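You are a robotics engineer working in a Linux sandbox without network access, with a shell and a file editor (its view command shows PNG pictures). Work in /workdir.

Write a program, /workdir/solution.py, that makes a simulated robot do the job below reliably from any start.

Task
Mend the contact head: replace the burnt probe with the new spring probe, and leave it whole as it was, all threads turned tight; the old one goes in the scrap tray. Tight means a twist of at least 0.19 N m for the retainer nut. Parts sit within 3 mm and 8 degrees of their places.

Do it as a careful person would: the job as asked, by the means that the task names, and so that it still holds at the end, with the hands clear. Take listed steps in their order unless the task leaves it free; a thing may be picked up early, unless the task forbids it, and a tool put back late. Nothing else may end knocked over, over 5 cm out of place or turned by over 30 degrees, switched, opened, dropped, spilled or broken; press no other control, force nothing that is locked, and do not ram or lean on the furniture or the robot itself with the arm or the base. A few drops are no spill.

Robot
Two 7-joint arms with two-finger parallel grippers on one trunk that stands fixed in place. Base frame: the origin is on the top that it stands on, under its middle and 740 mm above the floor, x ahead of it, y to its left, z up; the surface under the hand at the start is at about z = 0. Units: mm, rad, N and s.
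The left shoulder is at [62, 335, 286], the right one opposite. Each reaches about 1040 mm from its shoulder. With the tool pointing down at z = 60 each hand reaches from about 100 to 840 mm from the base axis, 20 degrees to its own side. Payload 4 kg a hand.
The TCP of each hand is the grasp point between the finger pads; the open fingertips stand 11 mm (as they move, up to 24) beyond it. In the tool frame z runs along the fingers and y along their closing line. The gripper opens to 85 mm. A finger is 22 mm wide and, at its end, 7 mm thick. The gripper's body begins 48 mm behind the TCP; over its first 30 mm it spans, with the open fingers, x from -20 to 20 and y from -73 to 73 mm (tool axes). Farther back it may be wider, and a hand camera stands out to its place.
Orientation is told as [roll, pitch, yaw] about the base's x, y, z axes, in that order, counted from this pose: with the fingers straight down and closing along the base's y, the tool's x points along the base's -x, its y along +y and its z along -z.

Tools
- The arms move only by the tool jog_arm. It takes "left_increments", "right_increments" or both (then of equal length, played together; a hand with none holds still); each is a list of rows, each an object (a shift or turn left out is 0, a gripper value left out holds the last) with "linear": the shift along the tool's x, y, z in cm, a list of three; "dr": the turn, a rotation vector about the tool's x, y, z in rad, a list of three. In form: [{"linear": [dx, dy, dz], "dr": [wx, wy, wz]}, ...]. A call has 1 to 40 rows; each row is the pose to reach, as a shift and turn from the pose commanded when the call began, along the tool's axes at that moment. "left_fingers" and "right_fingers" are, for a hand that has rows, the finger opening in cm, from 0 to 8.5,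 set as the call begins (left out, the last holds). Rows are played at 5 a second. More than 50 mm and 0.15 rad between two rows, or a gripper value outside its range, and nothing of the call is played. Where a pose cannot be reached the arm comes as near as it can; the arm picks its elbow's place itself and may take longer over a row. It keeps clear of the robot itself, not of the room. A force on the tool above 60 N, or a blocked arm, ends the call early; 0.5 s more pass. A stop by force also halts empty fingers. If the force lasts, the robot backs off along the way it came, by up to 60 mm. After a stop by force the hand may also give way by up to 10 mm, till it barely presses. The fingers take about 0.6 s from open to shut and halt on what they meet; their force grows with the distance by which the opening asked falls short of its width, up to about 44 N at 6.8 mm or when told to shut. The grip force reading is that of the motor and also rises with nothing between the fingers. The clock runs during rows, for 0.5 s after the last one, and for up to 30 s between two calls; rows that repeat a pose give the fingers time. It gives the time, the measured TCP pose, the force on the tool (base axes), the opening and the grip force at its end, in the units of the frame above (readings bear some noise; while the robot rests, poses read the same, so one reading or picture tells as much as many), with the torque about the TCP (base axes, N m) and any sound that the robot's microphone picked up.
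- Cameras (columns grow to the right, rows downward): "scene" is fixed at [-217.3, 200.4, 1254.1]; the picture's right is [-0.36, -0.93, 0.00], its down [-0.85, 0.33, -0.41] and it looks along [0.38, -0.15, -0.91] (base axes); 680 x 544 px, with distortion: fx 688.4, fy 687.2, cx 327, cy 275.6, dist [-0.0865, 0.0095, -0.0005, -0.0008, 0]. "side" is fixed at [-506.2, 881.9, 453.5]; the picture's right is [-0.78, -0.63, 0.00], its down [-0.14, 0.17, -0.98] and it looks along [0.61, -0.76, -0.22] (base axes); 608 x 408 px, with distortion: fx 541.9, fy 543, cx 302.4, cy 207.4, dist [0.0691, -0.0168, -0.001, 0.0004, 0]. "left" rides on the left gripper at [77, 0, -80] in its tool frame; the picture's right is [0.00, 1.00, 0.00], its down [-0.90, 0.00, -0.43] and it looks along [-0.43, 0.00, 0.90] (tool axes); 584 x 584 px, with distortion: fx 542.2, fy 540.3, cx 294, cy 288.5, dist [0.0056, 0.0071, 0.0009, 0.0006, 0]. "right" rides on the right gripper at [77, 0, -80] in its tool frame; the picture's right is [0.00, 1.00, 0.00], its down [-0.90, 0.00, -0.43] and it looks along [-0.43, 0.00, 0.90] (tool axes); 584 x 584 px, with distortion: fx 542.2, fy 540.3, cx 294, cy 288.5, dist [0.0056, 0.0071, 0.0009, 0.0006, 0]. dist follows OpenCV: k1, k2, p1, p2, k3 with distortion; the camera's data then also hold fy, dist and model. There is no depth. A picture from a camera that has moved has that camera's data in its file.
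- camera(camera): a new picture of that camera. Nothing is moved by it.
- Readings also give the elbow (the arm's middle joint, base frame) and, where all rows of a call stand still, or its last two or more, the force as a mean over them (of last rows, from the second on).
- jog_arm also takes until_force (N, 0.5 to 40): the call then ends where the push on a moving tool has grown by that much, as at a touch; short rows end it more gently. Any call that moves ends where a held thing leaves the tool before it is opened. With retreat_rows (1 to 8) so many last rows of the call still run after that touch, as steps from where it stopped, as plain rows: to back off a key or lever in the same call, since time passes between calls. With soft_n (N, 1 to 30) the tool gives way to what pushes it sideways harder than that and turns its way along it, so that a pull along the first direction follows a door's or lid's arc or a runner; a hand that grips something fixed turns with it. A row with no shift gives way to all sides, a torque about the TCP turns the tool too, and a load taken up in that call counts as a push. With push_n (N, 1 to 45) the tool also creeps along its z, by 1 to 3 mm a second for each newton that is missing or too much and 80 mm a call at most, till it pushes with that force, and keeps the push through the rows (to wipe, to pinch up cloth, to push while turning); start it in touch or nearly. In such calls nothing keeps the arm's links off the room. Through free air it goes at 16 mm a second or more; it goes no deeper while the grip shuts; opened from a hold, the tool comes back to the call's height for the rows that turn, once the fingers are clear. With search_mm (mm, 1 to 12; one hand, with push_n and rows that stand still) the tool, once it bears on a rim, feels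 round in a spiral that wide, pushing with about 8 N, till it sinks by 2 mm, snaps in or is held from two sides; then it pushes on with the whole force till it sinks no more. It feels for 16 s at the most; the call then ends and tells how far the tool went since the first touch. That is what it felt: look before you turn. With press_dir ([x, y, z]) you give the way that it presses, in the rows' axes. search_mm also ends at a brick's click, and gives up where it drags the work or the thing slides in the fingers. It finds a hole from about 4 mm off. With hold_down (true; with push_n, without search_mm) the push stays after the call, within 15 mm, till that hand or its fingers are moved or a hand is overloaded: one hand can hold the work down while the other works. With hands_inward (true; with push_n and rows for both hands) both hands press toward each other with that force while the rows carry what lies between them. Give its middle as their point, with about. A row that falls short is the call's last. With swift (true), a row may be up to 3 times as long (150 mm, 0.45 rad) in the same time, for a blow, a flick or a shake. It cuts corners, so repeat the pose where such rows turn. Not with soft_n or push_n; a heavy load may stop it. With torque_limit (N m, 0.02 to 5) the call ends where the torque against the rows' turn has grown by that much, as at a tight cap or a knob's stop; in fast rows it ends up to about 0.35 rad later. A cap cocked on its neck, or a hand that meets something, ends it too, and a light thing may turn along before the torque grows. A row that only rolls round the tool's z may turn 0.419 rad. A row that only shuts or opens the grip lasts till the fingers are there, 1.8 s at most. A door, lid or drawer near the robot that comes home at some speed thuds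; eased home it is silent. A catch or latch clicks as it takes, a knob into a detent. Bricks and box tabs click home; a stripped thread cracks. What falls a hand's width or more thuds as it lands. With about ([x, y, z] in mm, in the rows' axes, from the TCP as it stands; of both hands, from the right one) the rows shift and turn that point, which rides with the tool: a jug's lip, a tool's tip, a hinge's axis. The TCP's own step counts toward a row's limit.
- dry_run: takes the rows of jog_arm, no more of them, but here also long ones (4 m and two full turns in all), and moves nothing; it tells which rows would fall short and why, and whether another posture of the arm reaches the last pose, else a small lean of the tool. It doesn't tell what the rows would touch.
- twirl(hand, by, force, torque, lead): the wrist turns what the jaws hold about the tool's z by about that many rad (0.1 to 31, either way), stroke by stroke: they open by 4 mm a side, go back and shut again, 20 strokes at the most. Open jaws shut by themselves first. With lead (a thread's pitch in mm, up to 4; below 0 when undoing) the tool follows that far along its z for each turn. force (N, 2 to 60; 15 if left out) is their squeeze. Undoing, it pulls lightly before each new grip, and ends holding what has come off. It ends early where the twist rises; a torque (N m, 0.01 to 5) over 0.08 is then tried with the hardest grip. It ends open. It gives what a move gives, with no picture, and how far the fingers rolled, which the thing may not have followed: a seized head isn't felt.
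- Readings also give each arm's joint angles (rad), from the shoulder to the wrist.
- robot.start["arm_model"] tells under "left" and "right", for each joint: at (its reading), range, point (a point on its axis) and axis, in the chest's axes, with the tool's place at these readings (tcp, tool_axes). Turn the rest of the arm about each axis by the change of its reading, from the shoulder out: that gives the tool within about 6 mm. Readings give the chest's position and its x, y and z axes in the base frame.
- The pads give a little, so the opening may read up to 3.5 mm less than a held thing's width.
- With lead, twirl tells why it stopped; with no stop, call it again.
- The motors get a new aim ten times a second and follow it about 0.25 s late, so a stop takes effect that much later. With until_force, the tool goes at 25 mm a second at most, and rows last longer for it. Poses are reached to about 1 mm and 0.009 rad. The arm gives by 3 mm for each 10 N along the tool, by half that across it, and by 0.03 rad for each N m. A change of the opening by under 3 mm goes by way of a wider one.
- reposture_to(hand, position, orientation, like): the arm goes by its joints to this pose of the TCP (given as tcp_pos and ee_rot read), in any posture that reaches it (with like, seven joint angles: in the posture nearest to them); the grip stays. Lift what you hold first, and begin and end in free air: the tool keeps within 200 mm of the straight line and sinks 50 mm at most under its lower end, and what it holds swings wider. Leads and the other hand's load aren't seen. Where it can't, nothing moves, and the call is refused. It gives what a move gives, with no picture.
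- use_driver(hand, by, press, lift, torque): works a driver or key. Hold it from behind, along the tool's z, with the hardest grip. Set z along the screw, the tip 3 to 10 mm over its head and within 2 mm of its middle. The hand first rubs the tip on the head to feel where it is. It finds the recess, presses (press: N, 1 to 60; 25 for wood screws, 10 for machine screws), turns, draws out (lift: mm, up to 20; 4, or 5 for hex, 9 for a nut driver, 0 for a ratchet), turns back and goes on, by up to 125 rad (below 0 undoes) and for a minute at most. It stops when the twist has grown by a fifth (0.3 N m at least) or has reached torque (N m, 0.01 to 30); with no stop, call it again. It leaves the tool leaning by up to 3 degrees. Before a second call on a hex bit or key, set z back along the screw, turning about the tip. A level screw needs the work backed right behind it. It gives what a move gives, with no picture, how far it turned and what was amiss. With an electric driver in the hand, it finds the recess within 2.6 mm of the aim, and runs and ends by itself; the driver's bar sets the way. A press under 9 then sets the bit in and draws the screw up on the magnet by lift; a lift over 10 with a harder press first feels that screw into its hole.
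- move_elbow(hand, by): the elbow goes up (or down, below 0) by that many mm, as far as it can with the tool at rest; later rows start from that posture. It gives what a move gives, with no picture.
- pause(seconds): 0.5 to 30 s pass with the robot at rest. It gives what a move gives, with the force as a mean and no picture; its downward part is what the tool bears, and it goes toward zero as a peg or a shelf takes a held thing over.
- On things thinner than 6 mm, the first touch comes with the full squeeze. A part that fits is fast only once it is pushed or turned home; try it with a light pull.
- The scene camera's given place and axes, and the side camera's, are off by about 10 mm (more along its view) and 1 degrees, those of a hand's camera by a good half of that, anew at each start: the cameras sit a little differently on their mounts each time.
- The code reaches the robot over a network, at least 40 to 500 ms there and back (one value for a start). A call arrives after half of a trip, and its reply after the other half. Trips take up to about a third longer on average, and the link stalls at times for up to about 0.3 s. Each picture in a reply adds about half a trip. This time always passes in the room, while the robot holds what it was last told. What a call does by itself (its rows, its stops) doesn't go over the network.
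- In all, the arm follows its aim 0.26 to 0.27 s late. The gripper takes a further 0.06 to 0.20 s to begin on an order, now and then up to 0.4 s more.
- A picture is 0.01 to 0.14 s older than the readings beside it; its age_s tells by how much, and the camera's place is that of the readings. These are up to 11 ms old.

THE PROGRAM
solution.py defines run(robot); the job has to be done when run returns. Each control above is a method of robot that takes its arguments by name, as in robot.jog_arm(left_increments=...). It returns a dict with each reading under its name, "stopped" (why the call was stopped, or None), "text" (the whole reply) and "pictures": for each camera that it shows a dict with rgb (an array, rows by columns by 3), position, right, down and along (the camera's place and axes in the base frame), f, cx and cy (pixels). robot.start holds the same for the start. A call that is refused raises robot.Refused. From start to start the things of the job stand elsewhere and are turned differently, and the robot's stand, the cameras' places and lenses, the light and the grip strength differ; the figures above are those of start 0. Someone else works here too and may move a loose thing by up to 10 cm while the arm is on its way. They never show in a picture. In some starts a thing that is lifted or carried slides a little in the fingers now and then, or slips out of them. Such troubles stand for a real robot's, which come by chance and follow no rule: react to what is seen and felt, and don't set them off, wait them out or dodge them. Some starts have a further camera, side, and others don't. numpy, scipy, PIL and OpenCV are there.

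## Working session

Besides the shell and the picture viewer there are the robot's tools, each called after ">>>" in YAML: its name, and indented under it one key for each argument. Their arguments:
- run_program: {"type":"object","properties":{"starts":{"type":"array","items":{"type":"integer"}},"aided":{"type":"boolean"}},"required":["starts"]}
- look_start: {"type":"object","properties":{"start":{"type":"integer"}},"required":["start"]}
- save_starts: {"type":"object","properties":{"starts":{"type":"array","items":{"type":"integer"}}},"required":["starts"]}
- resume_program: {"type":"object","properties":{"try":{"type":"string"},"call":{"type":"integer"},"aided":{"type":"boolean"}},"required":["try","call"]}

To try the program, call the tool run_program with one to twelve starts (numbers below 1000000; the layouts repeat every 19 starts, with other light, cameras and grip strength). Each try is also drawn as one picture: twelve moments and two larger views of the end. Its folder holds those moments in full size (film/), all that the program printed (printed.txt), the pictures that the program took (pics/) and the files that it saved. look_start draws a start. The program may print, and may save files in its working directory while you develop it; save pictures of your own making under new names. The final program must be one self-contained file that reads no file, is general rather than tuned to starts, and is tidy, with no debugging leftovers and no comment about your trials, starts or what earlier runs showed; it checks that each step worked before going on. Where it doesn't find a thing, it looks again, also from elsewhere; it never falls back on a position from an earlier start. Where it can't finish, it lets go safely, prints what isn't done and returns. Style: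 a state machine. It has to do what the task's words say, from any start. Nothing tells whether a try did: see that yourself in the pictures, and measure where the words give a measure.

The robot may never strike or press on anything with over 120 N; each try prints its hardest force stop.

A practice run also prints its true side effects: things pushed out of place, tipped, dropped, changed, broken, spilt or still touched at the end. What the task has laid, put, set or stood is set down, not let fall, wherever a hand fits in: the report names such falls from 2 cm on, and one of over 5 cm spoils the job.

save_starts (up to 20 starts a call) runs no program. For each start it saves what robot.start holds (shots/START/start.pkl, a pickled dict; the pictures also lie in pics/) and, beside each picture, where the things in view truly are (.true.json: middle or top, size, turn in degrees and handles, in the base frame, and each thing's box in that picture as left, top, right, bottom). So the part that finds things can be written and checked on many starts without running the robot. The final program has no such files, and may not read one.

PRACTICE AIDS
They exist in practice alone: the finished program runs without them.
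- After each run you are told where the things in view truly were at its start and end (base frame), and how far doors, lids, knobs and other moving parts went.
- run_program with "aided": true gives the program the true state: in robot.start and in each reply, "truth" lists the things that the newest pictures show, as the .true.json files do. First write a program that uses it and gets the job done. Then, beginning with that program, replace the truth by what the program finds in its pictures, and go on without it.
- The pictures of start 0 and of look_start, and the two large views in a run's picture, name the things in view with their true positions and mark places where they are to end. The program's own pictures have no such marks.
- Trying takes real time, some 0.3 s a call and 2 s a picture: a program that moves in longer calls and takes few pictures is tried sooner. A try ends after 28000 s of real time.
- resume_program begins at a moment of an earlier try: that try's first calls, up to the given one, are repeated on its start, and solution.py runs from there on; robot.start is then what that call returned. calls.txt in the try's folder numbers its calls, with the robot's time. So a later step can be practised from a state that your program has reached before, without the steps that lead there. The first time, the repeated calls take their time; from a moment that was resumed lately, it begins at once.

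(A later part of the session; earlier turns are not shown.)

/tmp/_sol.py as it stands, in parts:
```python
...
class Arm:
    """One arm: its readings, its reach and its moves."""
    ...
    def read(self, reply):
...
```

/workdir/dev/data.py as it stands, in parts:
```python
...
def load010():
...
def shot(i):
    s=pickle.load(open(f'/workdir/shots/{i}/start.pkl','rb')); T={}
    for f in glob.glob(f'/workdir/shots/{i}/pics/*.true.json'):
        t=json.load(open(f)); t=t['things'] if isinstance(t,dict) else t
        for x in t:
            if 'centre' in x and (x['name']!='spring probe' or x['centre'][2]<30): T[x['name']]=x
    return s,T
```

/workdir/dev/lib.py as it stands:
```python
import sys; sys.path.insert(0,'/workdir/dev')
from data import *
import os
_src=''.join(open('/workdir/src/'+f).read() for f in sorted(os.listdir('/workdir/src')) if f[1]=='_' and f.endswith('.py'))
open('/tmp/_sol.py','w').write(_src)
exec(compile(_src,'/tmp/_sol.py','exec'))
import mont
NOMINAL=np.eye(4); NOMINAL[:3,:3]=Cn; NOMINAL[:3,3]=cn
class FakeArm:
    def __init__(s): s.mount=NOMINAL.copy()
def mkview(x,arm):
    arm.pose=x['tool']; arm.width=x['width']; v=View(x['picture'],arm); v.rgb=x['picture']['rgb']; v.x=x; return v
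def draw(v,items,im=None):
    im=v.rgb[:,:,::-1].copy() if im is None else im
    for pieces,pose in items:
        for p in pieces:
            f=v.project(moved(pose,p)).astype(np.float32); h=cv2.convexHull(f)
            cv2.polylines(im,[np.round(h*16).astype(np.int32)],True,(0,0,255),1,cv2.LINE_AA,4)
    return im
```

View /workdir/start0/pics/000_scene.png

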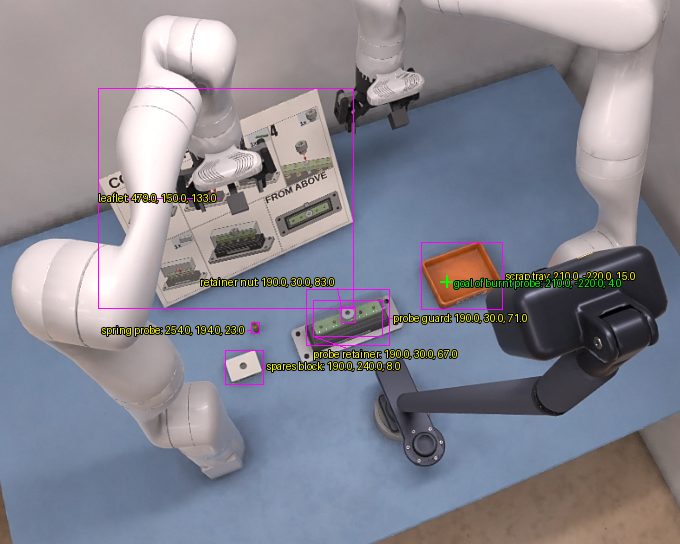

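```bash
cd /workdir; ls runs/002_start9 runs/003_start9 runs/004_start9 runs/005_start9 runs/008_start9 | head -150; ls runs/010_start19; cat start0/pics/000_scene.true.json 2>/dev/null | head -50
```

```text
runs/002_start9:
calls.txt
film
film.png
pics
printed.txt
solution.py
x000_a.pkl
x001_v0.pkl
x002_v1.pkl
x003_v2.pkl
x004_v3.pkl
x005_v4.pkl
x006_v5.pkl
x007_v6.pkl
x008_v7.pkl
x009_v8.pkl

runs/003_start9:
calls.txt
film
film.png
pics
printed.txt
solution.py
x000_g0.pkl
x001_g1.pkl
x002_g2.pkl
x003_g3.pkl
x004_n0.pkl
x005_n1.pkl
x006_n2.pkl
x007_n3.pkl
x008_n_at.pkl
x009_n_tw.pkl

runs/004_start9:
calls.txt
film
film.png
pics
printed.txt
solution.py
x000_n_tw.pkl
x001_n_tw.pkl
x002_n_up.pkl
x003_n_down.pkl
x004_n_down2.pkl
x005_r0.pkl
x006_r1.pkl

runs/005_start9:
calls.txt
film
film.png
pics
printed.txt
solution.py
x000_r_grip.pkl
x001_r_up.pkl
x002_r_down.pkl
x003_p0.pkl
x004_p1.pkl
x005_p2.pkl
x006_p3.pkl
x007_p4.pkl
x008_p5.pkl
x009_p6.pkl
x010_b_at.pkl
x011_b_grip.pkl
x012_b_up.pkl
x013_b_down.pkl
x014_h0.pkl
x015_h1.pkl
x016_h2.pkl
x017_s0.pkl
x018_s1.pkl
x019_s2.pkl

runs/008_start9:
calls.txt
film
film.png
pics
printed.txt
solution.py
x000_s_at.pkl
x001_s_up.pkl
x002_s_over.pkl
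x003_s_over.pkl
x004_s_over.pkl
x005_s_over.pkl
x006_s_in.pkl
x007_r_look.pkl
x008_r_over.pkl
x009_r_over.pkl
x010_r_over.pkl
x011_r_over.pkl
x012_r_in.pkl
x013_n_look.pkl
x014_n_over.pkl
x015_n_over.pkl
x016_n_over.pkl
x017_n_over.pkl
x018_n_in.pkl
calls.txt
film
film.png
log.txt
pics
printed.txt
solution.py
x000_survey.pkl
x001_survey.pkl
x002_survey.pkl
x003_cal.pkl
x004_cal.pkl
x005_cal.pkl
x006_cal.pkl
x007_cal.pkl
x008_new.pkl
x009_new.pkl
x010_spa.pkl
x011_spa.pkl
```

```bash
cd /workdir; python3 dev/mont.py runs/003_start9/x00[0-3]*.pkl runs/003_start9/x004*.pkl runs/003_start9/x008*.pkl runs/004_start9/x00[2-6]*.pkl runs/005_start9/x001*.pkl -c 4 -s 0.8; cp v/m.png v/m1.png; python3 dev/mont.py runs/005_start9/x00[23]*.pkl runs/005_start9/x01[0-4]*.pkl runs/008_start9/x00[0128]*.pkl runs/008_start9/x014*.pkl -c 4 -s 0.8
```

```text
(no output)
```

View /workdir/v/m1.png

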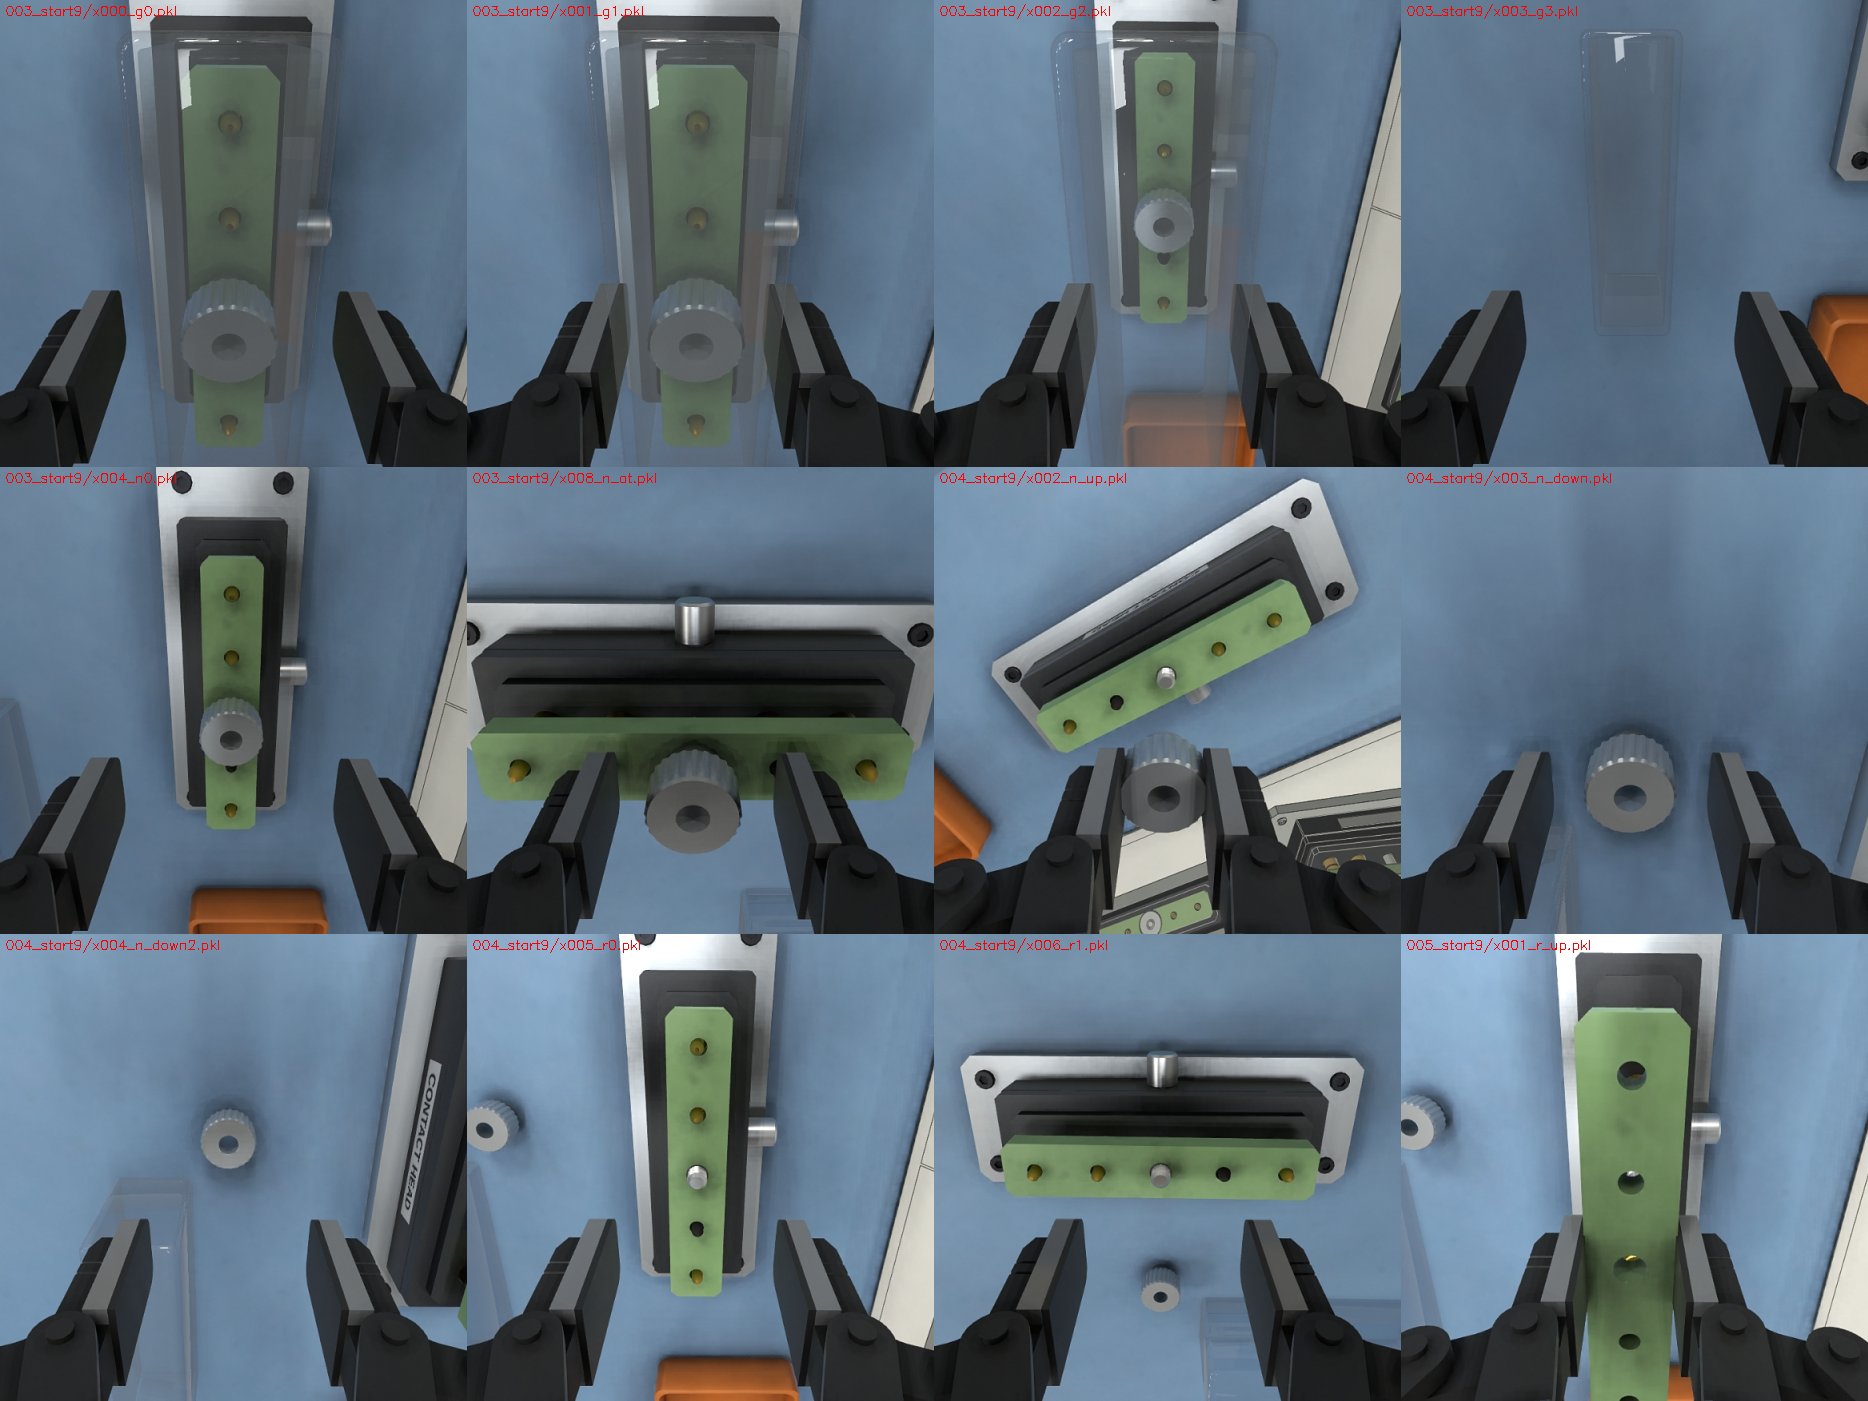

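View /workdir/v/m.png

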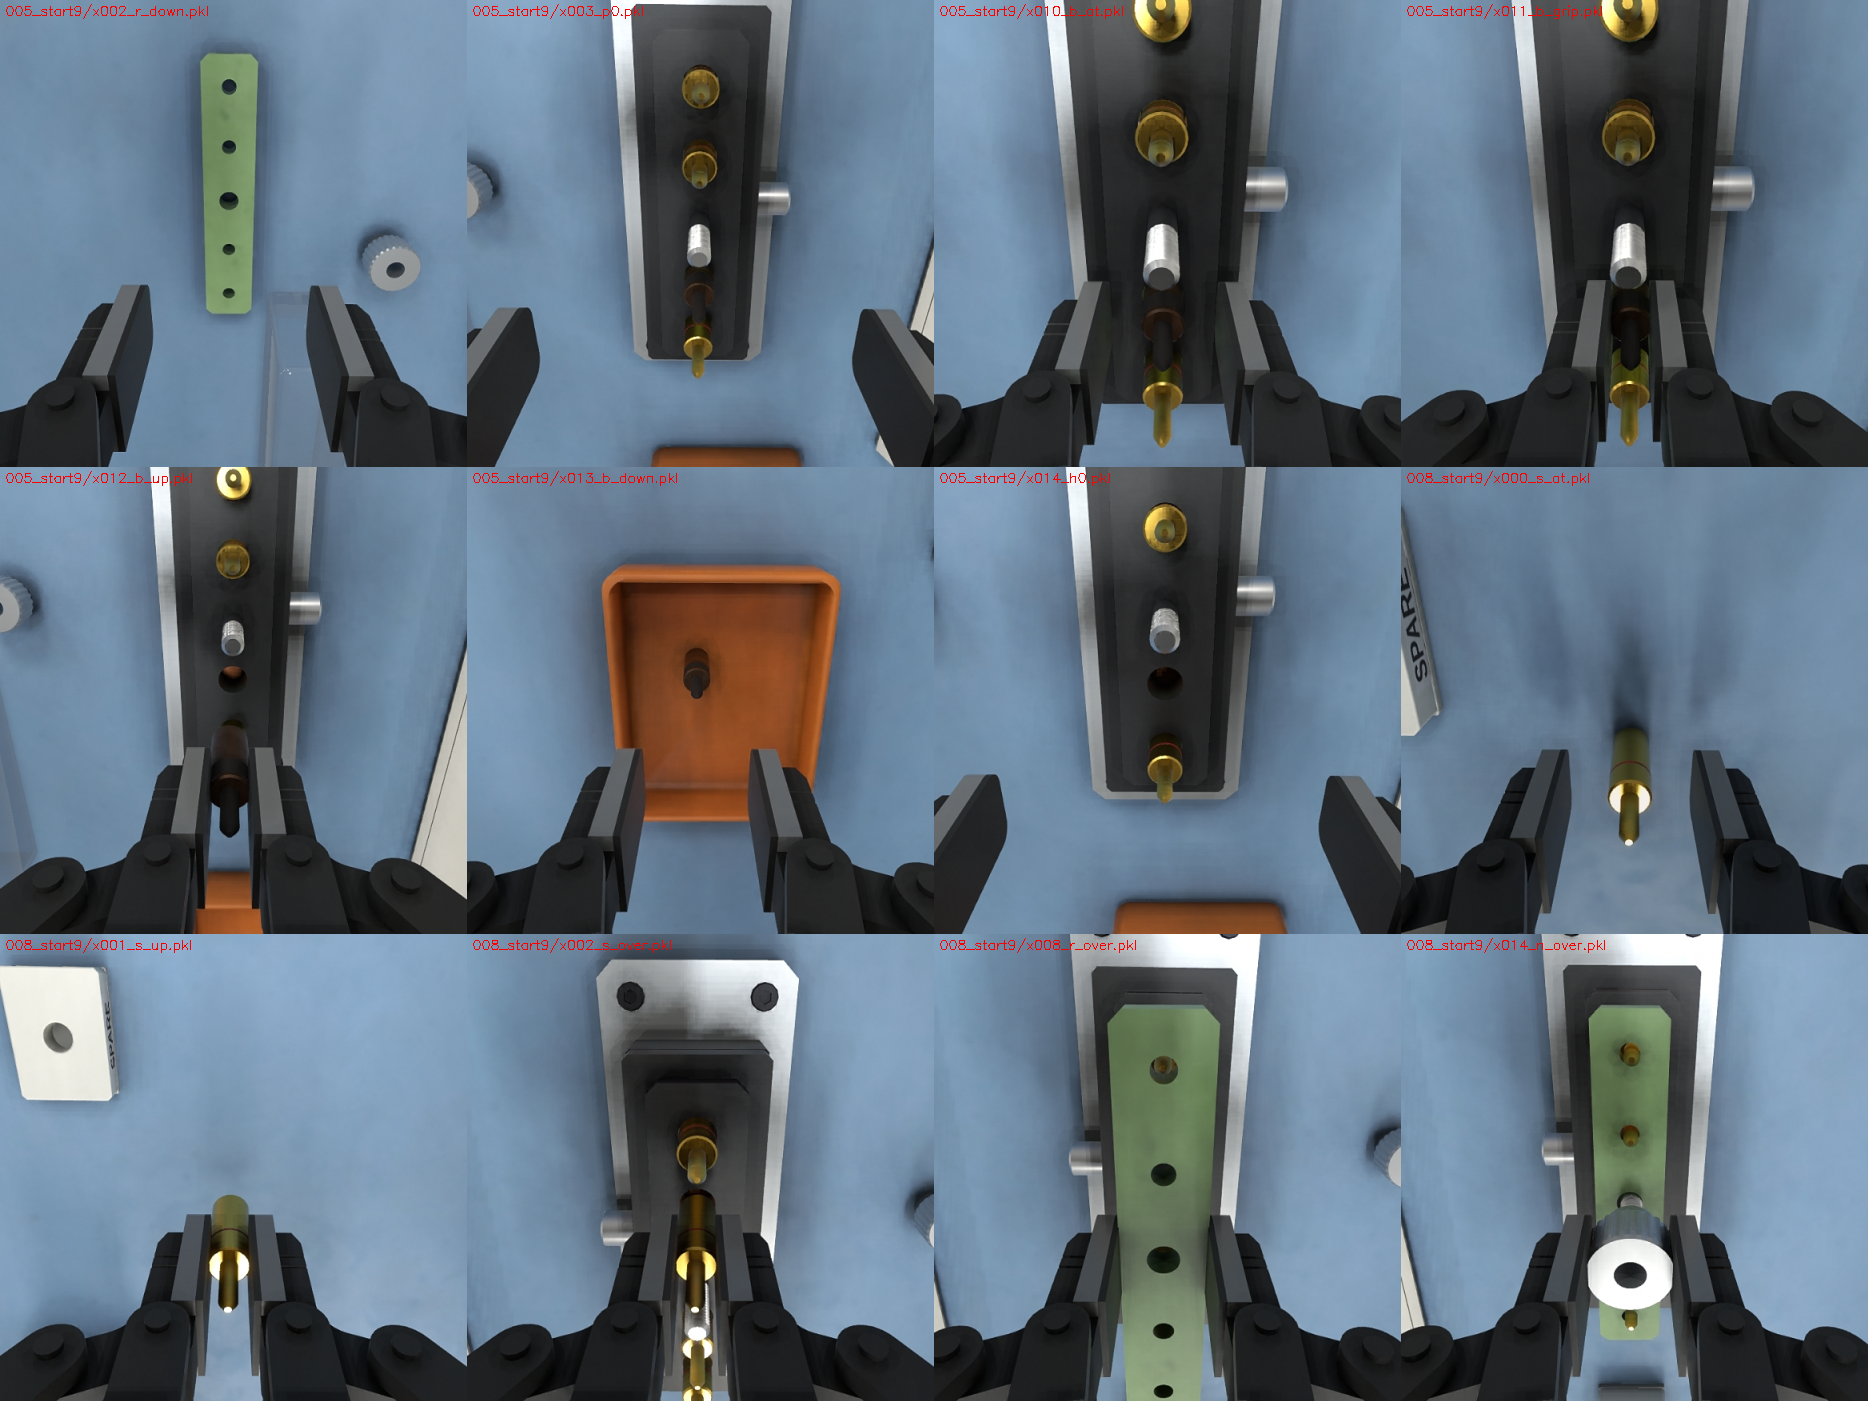

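```bash
cd /workdir; ls -lt dev /tmp/*.py | head -30; cat dev/e5.py; echo ------; cat dev/e6.py; echo -----; cat dev/e7.py
```

```text
-rw-r--r-- 1 agent agent 33133 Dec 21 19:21 /tmp/_sol.py
-rw-r--r-- 1 agent agent  1691 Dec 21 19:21 /tmp/t.py
-rw-r--r-- 1 agent agent  4022 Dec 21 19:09 /tmp/x2.py
-rw-r--r-- 1 agent agent  1072 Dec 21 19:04 /tmp/x1.py
-rw-r--r-- 1 agent agent   217 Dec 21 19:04 /tmp/c_view0.py

dev:
total 60
-rw-r--r-- 1 agent agent  860 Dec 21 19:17 lib.py
-rw-r--r-- 1 agent agent 1409 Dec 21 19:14 data.py
-rw-r--r-- 1 agent agent 1921 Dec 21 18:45 e7.py
-rw-r--r-- 1 agent agent 3425 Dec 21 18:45 xlib.py
-rw-r--r-- 1 agent agent 1530 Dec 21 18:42 a3.py
-rw-r--r-- 1 agent agent  883 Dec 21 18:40 e6.py
-rw-r--r-- 1 agent agent  831 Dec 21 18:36 e5.py
-rw-r--r-- 1 agent agent 2532 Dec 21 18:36 a2.py
-rw-r--r-- 1 agent agent  540 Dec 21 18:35 a1.py
-rw-r--r-- 1 agent agent 1178 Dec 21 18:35 geo.py
-rw-r--r-- 1 agent agent 1908 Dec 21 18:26 e4.py
-rw-r--r-- 1 agent agent 1136 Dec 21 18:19 e3.py
-rw-r--r-- 1 agent agent 1636 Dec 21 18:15 e2.py
-rw-r--r-- 1 agent agent 1255 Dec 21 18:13 mont.py
-rw-r--r-- 1 agent agent  708 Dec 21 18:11 e1.py
def run(robot):
    x = X(robot)
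    h='right'
    c = np.array([470,-10,0.])
    x.call('pause',quiet=True,seconds=0.5)
    x.move(h,[400,-60,150],down(0),fingers=40)
    def step(d,n=1,w=(0,0,0)):
        r=x.call('jog_arm',quiet=True,right_increments=[{'linear':list(np.array(d)/10.),'dr':list(w)}]*n); print(d,w,n,r['right_tcp_pos'],r['right_ee_rot'],r['right_joint angles'],r['time'])
    for k in range(3): step([0,0,0])
    for k in range(6): step([-0.3,0,0])
    for k in range(6): step([0.3,0,0])
    for k in range(6): step([0,0.3,0])
    for k in range(6): step([0,-0.3,0])
    for k in range(4): step([0,0,5]);
    for k in range(4): step([0,0,-5]);
    for k in range(3): step([0,0,20],4); step([0,0,-20],4)
    for k in range(3): step([0,30,0],4); step([0,-30,0],4)
    for k in range(3): step([0,0,0],1,(0.004,0,0))
------
def run(robot):
    x = X(robot)
    # left camera looks level at the right hand
    tgt=np.array([330,-150,330.])
    x.move('right',[330,-150,300],down(-np.pi/2))
    x.move('left',[400,220,400],down(-np.pi/2))
    p,R=lookat(tgt+[0,0,90],-np.pi/2,-1.0,400)
    print(p)
    x.move('left',p,R)
    for yaw,w in ((-np.pi/2,85),(0,85),(0,12),(-np.pi/2,12),(-np.pi,40)):
        x.move('right',[330,-150,300],down(yaw),fingers=w,hold=3)
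        x.pic('left','hand')
    x.move('left',[400,220,400],down(-np.pi/2))
    x.move('left',[330,280,400],down(-np.pi))
    x.move('right',[330,-200,300],down(-np.pi))
    for t in ([0,0,100],[60,-330,100],[60,330,100]):
        t=np.array(t,float); d=t-[380,-150,0]; yaw=np.arctan2(d[1],d[0]); yaw-=2*np.pi*(yaw>0)
        R=down(yaw)@Rot.from_euler('y',-0.6).as_matrix()
        x.move('right',[330,-150,200],R)
        x.pic('right','base')
-----
def run(robot):
    x = X(robot)
    h='right'
    c = np.array([470,-10,0.]); D=down(-np.pi)
    x.call('pause',quiet=True,seconds=0.5)
    x.move(h,[219,-92,130],down(-np.pi/2),fingers=35)
    x.move(h,[219,-92,100],D)
    fine(x,h,[219,-92,41],D,step=15)
    x.pic(h,'s_at')
    x.grip(h,0)
    rel(x,h,[0,0,100],15)
    x.pic(h,'s_up')
    x.move(h,c+[26,0,141],D,step=20)
    for off in ([2.5,0],[1.5,0],[0,1.5],[0,0]):
        fine(x,h,c+[26+off[0],off[1],96],D,step=10)
        x.pic(h,'s_over')
        rel(x,h,[0,0,-26],1.5,until_force=6)
        x.call('pause',quiet=True,seconds=0.5); x.brief(h,'  offset %s'%off)
        if off[0]==2.5:
            r=x.call('jog_arm',right_increments=[{'linear':[0,0,0]}]*3,push_n=8,search_mm=4)
    x.grip(h,30)
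    rel(x,h,[0,0,70],15)
    x.pic(h,'s_in')
    tr(x)
    x.move(h,[440,-200,140],D,fingers=45)
    x.pic(h,'r_look')
    fine(x,h,[440,-200,25.5],D,step=15)
    x.grip(h,0)
    rel(x,h,[0,0,110],15)
    x.move(h,c+[0,0,135],D,step=20)
    tr(x)
    for off in ([3,0],[2,0],[0,2],[0,0]):
        fine(x,h,c+[off[0],off[1],113],D,step=10)
        x.pic(h,'r_over')
        rel(x,h,[0,0,-30],1.5,until_force=6)
        x.call('pause',quiet=True,seconds=0.5); x.brief(h,'  offset %s'%off)
    x.grip(h,45)
    rel(x,h,[0,0,70],15)
    x.pic(h,'r_in')
    tr(x)
    x.move(h,[470,-121,140],D,fingers=45)
    x.pic(h,'n_look')
    fine(x,h,[470,-121,33],D,step=15)
    x.grip(h,0)
    rel(x,h,[0,0,110],15)
    x.move(h,c+[0,0,135],D,step=20)
    for off in ([3,0],[2,0],[1,0],[0,0]):
        fine(x,h,c+[off[0],off[1],122],D,step=10)
        x.pic(h,'n_over')
        rel(x,h,[0,0,-20],1.5,until_force=4)
        x.call('pause',quiet=True,seconds=0.5); x.brief(h,'  offset %s'%off)
    for k in range(4):
        r=x.call('twirl',hand=h,by=31,force=15,lead=1.25,torque=0.3)
        tr(x)
        if r['stopped'] or 'stopped' in r['text']: break
    x.pic(h,'n_in')
```

```bash
cd /workdir; cat /tmp/t.py; cat dev/xlib.py; cat dev/e3.py dev/e4.py; cat runs/010_start19/log.txt | cut -c1-220
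```

```text
exec(open('/workdir/dev/lib.py').read())
D=load010(); keep=pickle.load(open('/tmp/cal010.pkl','rb')); out=[]
for s,xs in list(D.items()):
    W=xs[-1]['where']; arm=FakeArm(); V=[mkview(x,arm) for x in xs if x['tag'] in('survey','cal')]; H=W['contact head']
    arm.mount,head=keep[s]; mount=arm.mount.copy()
    retainer=moved(frame(z=62),RETAINER.pieces[0]); M=[]
    for v in V:
        mask=v.open_to_view([moved(head,p) for p in HEAD.pieces[1:]+[retainer]],7); tc=inverse(v.camera)@head
        for kind,pc,img,mk,c in [('p',HEAD.pieces[:1],v.colour('thing'),mask,0)]+[('b',[drum(5.1,10,10,x,y)],v.colour('dark'),mask,(x,y,10)) for x,y in BOLTS]+[('r',[retainer],v.colour('green'),v.open_to_view([moved(head,drum(14,72,95))]),0)]:
            P,pl,n=outline(v,pc,tc); o,f,_=edges(img,mk,pl,n,3)
            M.append((v,kind,P[f],(pl+n*o[:,None])[f],n[f],np.array(c)))
    def res(q):
        m=mount@frame(*q[:6]); h=head@frame(q[6],q[7],0,q[8]); r=[]
        for v,k,P,pl,n,c in M:
            if k=='p': Q=P+np.sign(P)*[q[9],q[10],0]+(P[:,2:]/10)*[0,0,q[11]]; b=q[20]
            elif k=='b': Q=P+np.sign(c)*[q[12],q[13],q[14]]+(P-c)*q[15]/5.1; b=0
            else: Q=P+np.sign(P)*[0,0,0]+[q[18],q[19],0]; b=q[16]
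            r.append(((v.pixels(moved(inverse(v.tool@m)@h,Q))-pl)*n).sum(1)+b)
        return np.r_[np.concatenate(r),q*0.01]
    f=least_squares(res,np.zeros(21),loss='soft_l1',f_scale=0.5,x_scale=np.r_[1,1,1,.01,.01,.01,1,1,.01,np.ones(12)])
    q=f.x; print(s,'mount',q[:3],'head',(head@frame(q[6],q[7]))[:2,3]-H[:2,3],'plate',q[9:12],q[20].round(2),'bolt',q[12:16],'ret',q[[16,18,19]],'mad',np.median(np.abs(f.fun)).round(2)); out.append(q)
print(np.median(out,0))
import numpy as np, cv2, pickle, json, time
from scipy.spatial.transform import Rotation as Rot
R0 = np.diag([-1.0, 1.0, -1.0])
def rz(a): return Rot.from_euler('z', a).as_matrix()
def down(yaw): return rz(yaw) @ R0
class X:
    def __init__(s, robot):
        s.r = robot; s.last = robot.start; s.n = 0; s.log=[]
    def pose(s, h):
        return np.array(s.last[h+'_tcp_pos'], float), Rot.from_euler('xyz', s.last[h+'_ee_rot']).as_matrix() @ R0
    def call(s, name, quiet=False, **kw):
        t=time.time()
        r = getattr(s.r, name)(**kw)
        if 'left_tcp_pos' in r: s.last = r
        if not quiet:
            print('---', name, {k: v for k, v in kw.items() if 'increments' not in k}, 'pics', list(r.get('pictures', {})), 'real %.1f' % (time.time()-t))
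            print(r['text'])
        return r
    def brief(s,h,tag=''):
        r=s.last
        print(tag,h,'t',r['time'],'p',r[h+'_tcp_pos'],'rot',r[h+'_ee_rot'],'F',r[h+'_force'],'M',r[h+'_moment'],'w',r[h+'_width'],'g',r[h+'_grasp_force'],'q',r[h+'_joint angles'],'stop',r['stopped'])
    def rows(s, h, p, R, step=40, rstep=0.12, hold=0):
        p0, Rc = s.pose(h)
        d = Rc.T @ (np.array(p, float) - p0); w = Rot.from_matrix(Rc.T @ R).as_rotvec()
        n = int(max(1, np.ceil(np.linalg.norm(d)/step), np.ceil(np.linalg.norm(w)/rstep)))
        rows = [{'linear': (d*k/n/10).tolist(), 'dr': (w*k/n).tolist()} for k in range(1, n+1)]
        return rows + [rows[-1]]*hold
    def move(s, h, p, R=None, fingers=None, step=40, rstep=0.12, hold=0, quiet=True, **kw):
        if R is None: R = s.pose(h)[1]
        a = {h+'_increments': s.rows(h, p, R, step, rstep, hold)}
        if fingers is not None: a[h+'_fingers'] = fingers/10
        r = s.call('jog_arm', quiet=quiet, **a, **kw)
        if quiet: s.brief(h,'move->%s'%np.round(p,1))
        return r
    def grip(s,h,w,n=1,quiet=True):
        r=s.call('jog_arm',quiet=quiet,**{h+'_increments':[{'linear':[0,0,0]}]*n,h+'_fingers':w/10})
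        if quiet: s.brief(h,'grip %s'%w)
        return r
    def pic(s, cam, tag=''):
        r = s.r.camera(camera=cam)
        p = dict(r['pictures'][cam]); p['truth'] = r.get('truth'); p['tag']=tag; p['cam']=cam
        p['read'] = {k: v for k, v in r.items() if k not in ('pictures','truth')}
        p['last'] = {k: v for k, v in s.last.items() if k not in ('pictures','truth')}
        pickle.dump(p, open('x%03d_%s.pkl' % (s.n, tag), 'wb')); s.n += 1
        return p
def thing(truth, name):
    t = truth['things'] if isinstance(truth, dict) else truth
    return [x for x in t if x['name'] == name and 'centre' in x]
def lookat(target, yaw, tilt, dist):
    """tool pose so that the camera looks at target from dist; tilt about tool y"""
    R = down(yaw) @ Rot.from_euler('y', tilt).as_matrix()
    along = R @ np.array([-0.43, 0, 0.9027])
    c = np.array(target, float) - along*dist
    return c - R @ np.array([77., 0, -80]), R
def tr(x, names=None):
    r=x.r.camera(camera='scene')
    for t in r['truth']:
        if 'centre' in t and t['name'] not in('leaflet','spares block','scrap tray'): print('    T',t['name'],t['centre'],t['yaw'],t['tilt'],t['foot_top_z'])
def fine(x,h,p,R,**kw):
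    x.move(h,p,R,**kw)
    for k in range(2):
        e=np.array(p)-x.pose(h)[0]
        if np.abs(e[:2]).max()<0.6: break
        x.move(h,p,R)
def rel(x,h,d,step=2,**kw):
    p,R=x.pose(h); return x.move(h,p+np.array(d,float),R,step=step,**kw)
def tr(x, names=None):
    r=x.r.camera(camera='scene')
    for t in r['truth']:
        if 'centre' in t and t['name'] not in('leaflet','spares block','scrap tray'): print('    T',t['name'],t['centre'],t['yaw'],t['tilt'],t['foot_top_z'])
def run(robot):
    x = X(robot)
    h='right'
    c = np.array([470,-10,0.])
    x.call('pause',quiet=True,seconds=0.5)
    x.move(h,c+[0,0,108],down(-np.pi/2),fingers=40)
    for k in range(3):
        r=x.call('twirl',hand=h,by=-31,force=25,lead=-1.5)
        x.pic(h,'n_tw')
        tr(x)
        if r['right_width']<30: break
    p,R=x.pose(h)
    x.move(h,p+[0,0,50],step=8)
    x.pic(h,'n_up')
    x.move(h,p+[0,0,50],down(0))
    x.move(h,c+[0,-110,150],down(0),step=20)
    x.move(h,c+[0,-110,45],down(0),step=20)
    x.move(h,c+[0,-110,20],down(0),step=2,until_force=3)
    x.grip(h,45)
    x.pic(h,'n_down')
    x.move(h,c+[0,-110,120],down(0),step=20)
    x.pic(h,'n_down2')
    tr(x)
    x.move(h,c+[0,-50,150],down(0),step=20)
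    for i,(yaw,tilt,d) in enumerate([(0,0,190),(-np.pi/2,0,190)]):
        p,R=lookat(c+[0,0,60],yaw,tilt,d)
        x.move(h,p,R)
        x.pic(h,'r%d'%i)
def run(robot):
    x = X(robot)
    h='right'
    c = np.array([470,-10,0.])
    x.call('pause',quiet=True,seconds=0.5)
    x.move(h,c+[0,0,140],down(0),fingers=45)
    x.move(h,c+[0,0,84],down(0),step=10)
    x.grip(h,0)
    x.pic(h,'r_grip')
    x.move(h,c+[0,0,104],down(0),step=2)
    x.move(h,c+[0,0,140],down(0),step=10)
    x.pic(h,'r_up')
    tr(x)
    x.move(h,c+[-30,-190,140],down(0),step=20)
    x.move(h,c+[-30,-190,35],down(0),step=20)
    x.move(h,c+[-30,-190,15],down(0),step=2,until_force=3)
    x.grip(h,45)
    x.move(h,c+[-30,-190,120],down(0),step=20)
    x.pic(h,'r_down')
    x.move(h,c+[0,0,150],down(0),step=30,fingers=85)
    for i,(yaw,tilt,d) in enumerate([(0,0,170),(0,0.44,170),(-np.pi/2,0,170),(-np.pi/2,0.44,170),(-np.pi,0,170),(-3*np.pi/2,0,170),(-3*np.pi/2,-0.4,170)]):
        p,R=lookat(c+[0,0,50],yaw,tilt,d)
        x.move(h,p,R)
        x.pic(h,'p%d'%i)
    x.move(h,c+[26,0,130],down(-np.pi),fingers=30)
    x.move(h,c+[26,0,130],down(0),fingers=30)
    x.move(h,c+[26,0,76],down(0),step=10)
    x.pic(h,'b_at')
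    x.grip(h,0)
    x.pic(h,'b_grip')
    x.move(h,c+[26,0,96],down(0),step=2)
    x.move(h,c+[26,0,140],down(0),step=10)
    x.pic(h,'b_up')
    tr(x)
    x.move(h,[700,0,140],down(0),step=20)
    x.move(h,[700,0,60],down(0),step=20)
    x.move(h,[700,0,35],down(0),step=2,until_force=3)
    x.grip(h,30)
    x.move(h,[700,0,140],down(0),step=20)
    x.pic(h,'b_down')
    tr(x)
    x.move(h,c+[0,0,150],down(0),step=30,fingers=85)
    for i,(yaw,tilt,d) in enumerate([(0,0,150),(0,0.44,150),(-np.pi/2,0,150)]):
        p,R=lookat(c+[26,0,50],yaw,tilt,d)
        x.move(h,p,R)
        x.pic(h,'h%d'%i)
    s=np.array([219,-92,23.])
    x.move(h,s+[0,0,130],down(-np.pi/2),fingers=85)
    for i,(yaw,tilt,d) in enumerate([(-np.pi/2,0,150),(-np.pi,0,150),(-np.pi,-0.5,150)]):
        p,R=lookat(s,yaw,tilt,d)
        x.move(h,p,R)
        x.pic(h,'s%d'%i)
survey 0 [  140.6    161.73   132.99   192.15    82.11   171.5     97.97   111.51    78.43   166.37   141.03   164.98   140.86   164.05   103.1     62.96    86.67    62.29   102.07 -1638.72   153.61    61.27
   206.09   -38.46]
travel [178.85  -0.41 324.83   1.22   0.44] h 380.0 False t 16.5 err [-0.75 -1.09 -0.63  0.    0.  ] q [ 0.84 -0.2  -0.3   2.06 -0.13  0.83  0.15] None ["right joints allow a turn about the tool's z of: [4.363, -3.142]"]
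survey -220 [   56.17    70.76    21.93    71.1     -4.81    54.1    -43.35  -856.13  -856.46    12.55     1.71    34.82   -30.32    36.76 -1134.92 -1028.62 -1029.75  -729.07  -731.13   125.74   168.04    21.59
   163.23     0.07]
travel [182.76 218.43 324.83   1.35   0.44] h 324.8340359223473 False t 18.8 err [ 1.24  0.37  0.97  0.   -0.  ] q [ 1.07  0.34 -0.39  1.51  0.19  0.88 -0.15] None ["right joints allow a turn about the tool's z of: [3.84
survey 220 [-2030.93 -1384.6  -1381.47  -581.59  -578.66    81.76    82.03  -560.    -559.21  -521.89  -505.24  -503.67   122.64   122.8    198.91   189.52   204.19   150.39   176.13 -1262.11  -955.63  -952.93
  -588.68  -587.95]
travel [ 212.01 -213.76  324.83    2.32    0.44] h 324.8340359223473 False t 22.7 err [-0.01 -1.44 -0.23 -0.    0.  ] q [ 0.14 -0.14  0.06  2.03 -0.34  1.54  2.31] None ["right joints allow a turn about the tool's z of: 
cal -2.8 [-779.23 -924.82   44.71]
NO PATH [190.22 -36.35 152.01  -1.57  -0.3 ]
cal -2.01 [75.08 30.59 83.62]
NO PATH [166.78  53.5  194.84  -0.79   0.44]
cal -1.22 [30.59 47.04 55.24]
travel [206.58  30.23 143.59   0.     0.  ] h 324.8340359223473 False t 29.0 err [0.42 0.07 1.51 0.   0.  ] q [-1.2  -0.73 -1.86  1.92 -0.79  1.12 -0.34] None ["right joints allow a turn about the tool's z of: [0.0, -4.0
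cal -0.44 [79.85 30.59 83.65]
travel [166.5    6.78 194.84   0.79   0.44] h 194.83554980744285 False t 32.1 err [ 0.5  -0.58 -0.34 -0.    0.  ] q [-0.47 -0.4  -1.59  2.3  -0.52  0.46  0.  ] None ["right joints allow a turn about the tool's z of: [3.8
cal 0.35 [38.94 83.69 44.71]
travel [189.77  46.58 143.59   1.57   0.  ] h 194.83554980744285 False t 35.3 err [ 0.63  0.02 -1.19 -0.    0.  ] q [-1.34 -0.56 -2.25  1.9  -0.54  0.94  0.92] None ["right joints allow a turn about the tool's z of: [1.3
cal 1.13 [79.85 30.59 83.62]
travel [213.22   6.5  194.84   2.36   0.44] h 194.83554980744285 False t 38.5 err [ 0.18  0.4   0.56 -0.    0.01] q [-1.9  -0.34 -2.46  2.03 -0.76  1.08  2.23] None ["right joints allow a turn about the tool's z of: [5.7
cal 1.92 [30.59 81.33  3.14]
travel [173.42  29.77 143.59   3.14   0.  ] h 194.83554980744285 False t 41.7 err [ 1.18 -0.57 -0.69 -0.    0.  ] q [-1.52 -0.43 -2.58  1.97 -0.31  0.83  2.25] None ["right joints allow a turn about the tool's z of: [2.9
cal 2.7 [-868.64 -684.05 -790.69]
new probe [83.09 83.1  83.14 78.   81.33 74.05 78.53 80.14 79.35]
travel [254.   194.   150.     1.22   0.  ] h 150.0 False t 46.2 err [ 1.2 -0.1 -1.   0.  -0. ] q [-1.52 -0.89 -2.21  1.29 -0.7   1.3   0.52] None ["right joints allow a turn about the tool's z of: [3.665, -2.967]"]
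new probe [   44.81    44.78    44.77    44.79    44.76  -500.      44.85 -1000.      44.75]
travel [254.   194.   110.     2.22   0.  ] h 150.0 False t 49.5 err [ 0.  -0.3 -1.2  0.   0. ] q [-1.61 -0.86 -2.45  1.35 -0.56  1.13  1.44] None ["right joints allow a turn about the tool's z of: [4.712, -1.92]"]
spares block [36.82 13.07 33.08 -3.86 45.55  0.97 41.66 17.33 36.12]
travel [190.   240.   150.     1.35   0.  ] h 150.0 False t 52.6 err [-0.8 -1.1  0.3  0.  -0. ] q [-1.43 -0.92 -2.25  1.18 -0.69  1.33  0.47] None ["right joints allow a turn about the tool's z of: [0.524, -2.967]"]
spares block [   -3.86     0.97    14.94    19.13    37.75  -500.      33.08 -1000.      45.55]
travel [190.   240.   110.     1.85   0.  ] h 150.0 False t 55.2 err [ 0.2 -0.1 -1.6  0.  -0. ] q [-1.47 -0.94 -2.37  1.23 -0.64  1.21  0.95] None ["right joints allow a turn about the tool's z of: [0.873, -2.443]"]
[[ -0.75  -0.66   0.   254.  ]
 [  0.66  -0.75   0.   194.  ]
 [  0.     0.     1.     0.  ]
 [  0.     0.     0.     1.  ]]
```

```bash
cd /workdir; cat > /tmp/t1.py <<'EOF'
exec(open('/workdir/dev/lib.py').read())
s,T=shot(0)
print(np.array(s['arm_model']['right']['range']).T)
class R: start=s
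a=Arm(R,'right'); print(a.upper,a.fore,a.hand,a.shoulder,a.roll_sense); print(a.axes)
D=load010()
for k,xs in D.items(): print(k,xs[0]['off'][0],xs[0]['off'][1]*1000,xs[0]['picture'].get('age_s'))
print(s['right_ee_rot'],s['right_tcp_pos'],s['pictures']['right']['position'],s['pictures']['right']['right'])
for i in range(19):
    s,T=shot(i); print(i,{k:(np.round(v['centre'][:2]).tolist(),v['yaw']) for k,v in T.items() if k in('probe retainer','spring probe','scrap tray')},np.round(s['right_tcp_pos']),np.round(s['left_tcp_pos']), s['arm_model']['right']['point'][0])
EOF
python3 /tmp/t1.py
```

```text
[[-3.05 -2.2  -3.05  0.03 -3.05 -2.04 -3.05]
 [ 3.05  2.2   3.05  2.53  3.05  2.04  3.05]]
420.82076944941775 314.44721337610866 309.5000161550884 [  59.9 -330.1  285.7] -1.0
[[ 0.    0.    1.  ]
 [-0.06  1.    0.  ]
 [-0.39 -0.02 -0.92]
 [-0.59  0.77  0.23]
 [-0.72 -0.63  0.28]
 [-0.66  0.75 -0.  ]
 [-0.    0.    1.  ]]
19 [1.03 0.   0.58] [-0.44  0.55  0.29] 0.053
20 [-0.7   0.87  0.91] [ 0.68  0.57 -1.56] 0.11
21 [-0.45  1.39  0.89] [1.26 0.73 0.94] 0.034
22 [0.34 1.3  0.59] [ 1.73 -1.07  0.5 ] 0.039
24 [ 1.6  -0.54  0.85] [2.36 0.44 1.02] 0.051
25 [-0.98 -1.45 -4.95] [-0.36 -0.99 -0.53] 0.053
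27 [0.77 0.95 0.71] [ 0.26 -1.13 -0.49] 0.033
30 [1.58 0.31 0.73] [ 1.71 -0.53  0.82] 0.017
31 [-0.62 -0.81  0.52] [-1.24 -0.19  0.56] 0.025
33 [1.66 0.2  0.97] [ 0.42 -0.11 -1.01] 0.036
34 [-0.44 -1.3   0.71] [-0.43  0.21 -1.01] 0.046
35 [ 1.3  -0.13  0.68] [-1.01  0.21  0.83] 0.127
[0.0, 0.0, 0.0] [443.2, -122.8, 278.4] [ 366.7 -121.4  359.1] [ 0.  1. -0.]
0 {'spring probe': ([254.0, 194.0], 139.0), 'probe retainer': ([190.0, 30.0], -90.0), 'scrap tray': ([210.0, -220.0], -90.0)} [ 443. -123.  278.] [338. 164. 365.] [60.0, -330.0, -128.3]
1 {'spring probe': ([219.0, 190.0], -150.0), 'probe retainer': ([290.0, 130.0], -90.0), 'scrap tray': ([310.0, -120.0], -90.0)} [376.   9. 303.] [396. 448. 362.] [60.0, -330.0, -128.3]
2 {'spring probe': ([195.0, 231.0], 65.0), 'probe retainer': ([240.0, -20.0], -90.0), 'scrap tray': ([260.0, -270.0], -90.0)} [ 490. -235.  283.] [444. 120. 293.] [60.0, -330.0, -128.3]
3 {'spring probe': ([512.0, -69.0], -168.0), 'probe retainer': ([570.0, -10.0], 0.0)} [ 426. -174.  344.] [356. 123. 371.] [60.0, -330.0, -128.3]
4 {'spring probe': ([442.0, -46.0], -100.0), 'probe retainer': ([570.0, -10.0], 0.0)} [ 349. -140.  387.] [416. 196. 326.] [60.0, -330.0, -128.3]
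5 {'spring probe': ([351.0, -198.0], -26.0), 'probe retainer': ([290.0, -233.0], -45.0), 'scrap tray': ([481.0, -396.0], -45.0)} [ 388. -493.  381.] [543. -15. 281.] [60.0, -330.0, -128.3]
6 {'spring probe': ([499.0, 47.0], 144.0), 'probe retainer': ([470.0, -10.0], 0.0), 'scrap tray': ([720.0, 10.0], 0.0)} [ 433. -154.  310.] [417. 194. 337.] [60.0, -330.0, -128.3]
7 {'spring probe': ([310.0, 0.0], -88.0), 'probe retainer': ([240.0, 80.0], -90.0), 'scrap tray': ([260.0, -170.0], -90.0)} [ 430. -164.  361.] [536. 363. 311.] [60.0, -330.0, -128.3]
8 {'spring probe': ([59.0, 159.0], -160.0), 'probe retainer': ([240.0, 80.0], -90.0), 'scrap tray': ([260.0, -170.0], -90.0)} [ 447. -107.  286.] [453. 415. 358.] [60.0, -330.0, -128.3]
9 {'spring probe': ([219.0, -92.0], 57.0), 'probe retainer': ([470.0, -10.0], 0.0), 'scrap tray': ([720.0, 10.0], 0.0)} [ 428. -170.  284.] [413. 201. 363.] [60.0, -330.0, -128.3]
10 {'spring probe': ([230.0, 187.0], -124.0), 'probe retainer': ([290.0, 30.0], -90.0), 'scrap tray': ([310.0, -220.0], -90.0)} [ 440. -134.  340.] [349. 141. 385.] [60.0, -330.0, -128.3]
11 {'spring probe': ([131.0, 234.0], -112.0), 'probe retainer': ([240.0, -20.0], -90.0), 'scrap tray': ([260.0, -270.0], -90.0)} [ 390. -244.  387.] [418. 191. 313.] [60.0, -330.0, -128.3]
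12 {'spring probe': ([213.0, 268.0], 100.0), 'probe retainer': ([290.0, 30.0], -90.0), 'scrap tray': ([310.0, -220.0], -90.0)} [ 444. -119.  322.] [464. 283. 288.] [60.0, -330.0, -128.3]
13 {'spring probe': ([286.0, 175.0], -156.0), 'probe retainer': ([190.0, 30.0], -90.0), 'scrap tray': ([210.0, -220.0], -90.0)} [ 434. -153.  343.] [386. 251. 383.] [60.0, -330.0, -128.3]
14 {'spring probe': ([197.0, 127.0], -30.0), 'probe retainer': ([290.0, 130.0], -90.0), 'scrap tray': ([310.0, -120.0], -90.0)} [454. -72. 378.] [459. 414. 357.] [60.0, -330.0, -128.3]
15 {'spring probe': ([388.0, -148.0], -3.0), 'probe retainer': ([470.0, -10.0], 0.0)} [ 473. -268.  308.] [364.  95. 375.] [60.0, -330.0, -128.3]
16 {'spring probe': ([367.0, 124.0], 146.0), 'probe retainer': ([240.0, 80.0], -90.0), 'scrap tray': ([260.0, -170.0], -90.0)} [453. -78. 321.] [406. 215. 315.] [60.0, -330.0, -128.3]
17 {'spring probe': ([369.0, 85.0], 87.0), 'probe retainer': ([240.0, 80.0], -90.0), 'scrap tray': ([260.0, -170.0], -90.0)} [ 441. -131.  287.] [449. 306. 320.] [60.0, -330.0, -128.3]
18 {'spring probe': ([410.0, -120.0], 116.0), 'probe retainer': ([470.0, -10.0], 0.0), 'scrap tray': ([720.0, 10.0], 0.0)} [ 481. -253.  305.] [436. 147. 308.] [60.0, -330.0, -128.3]
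```

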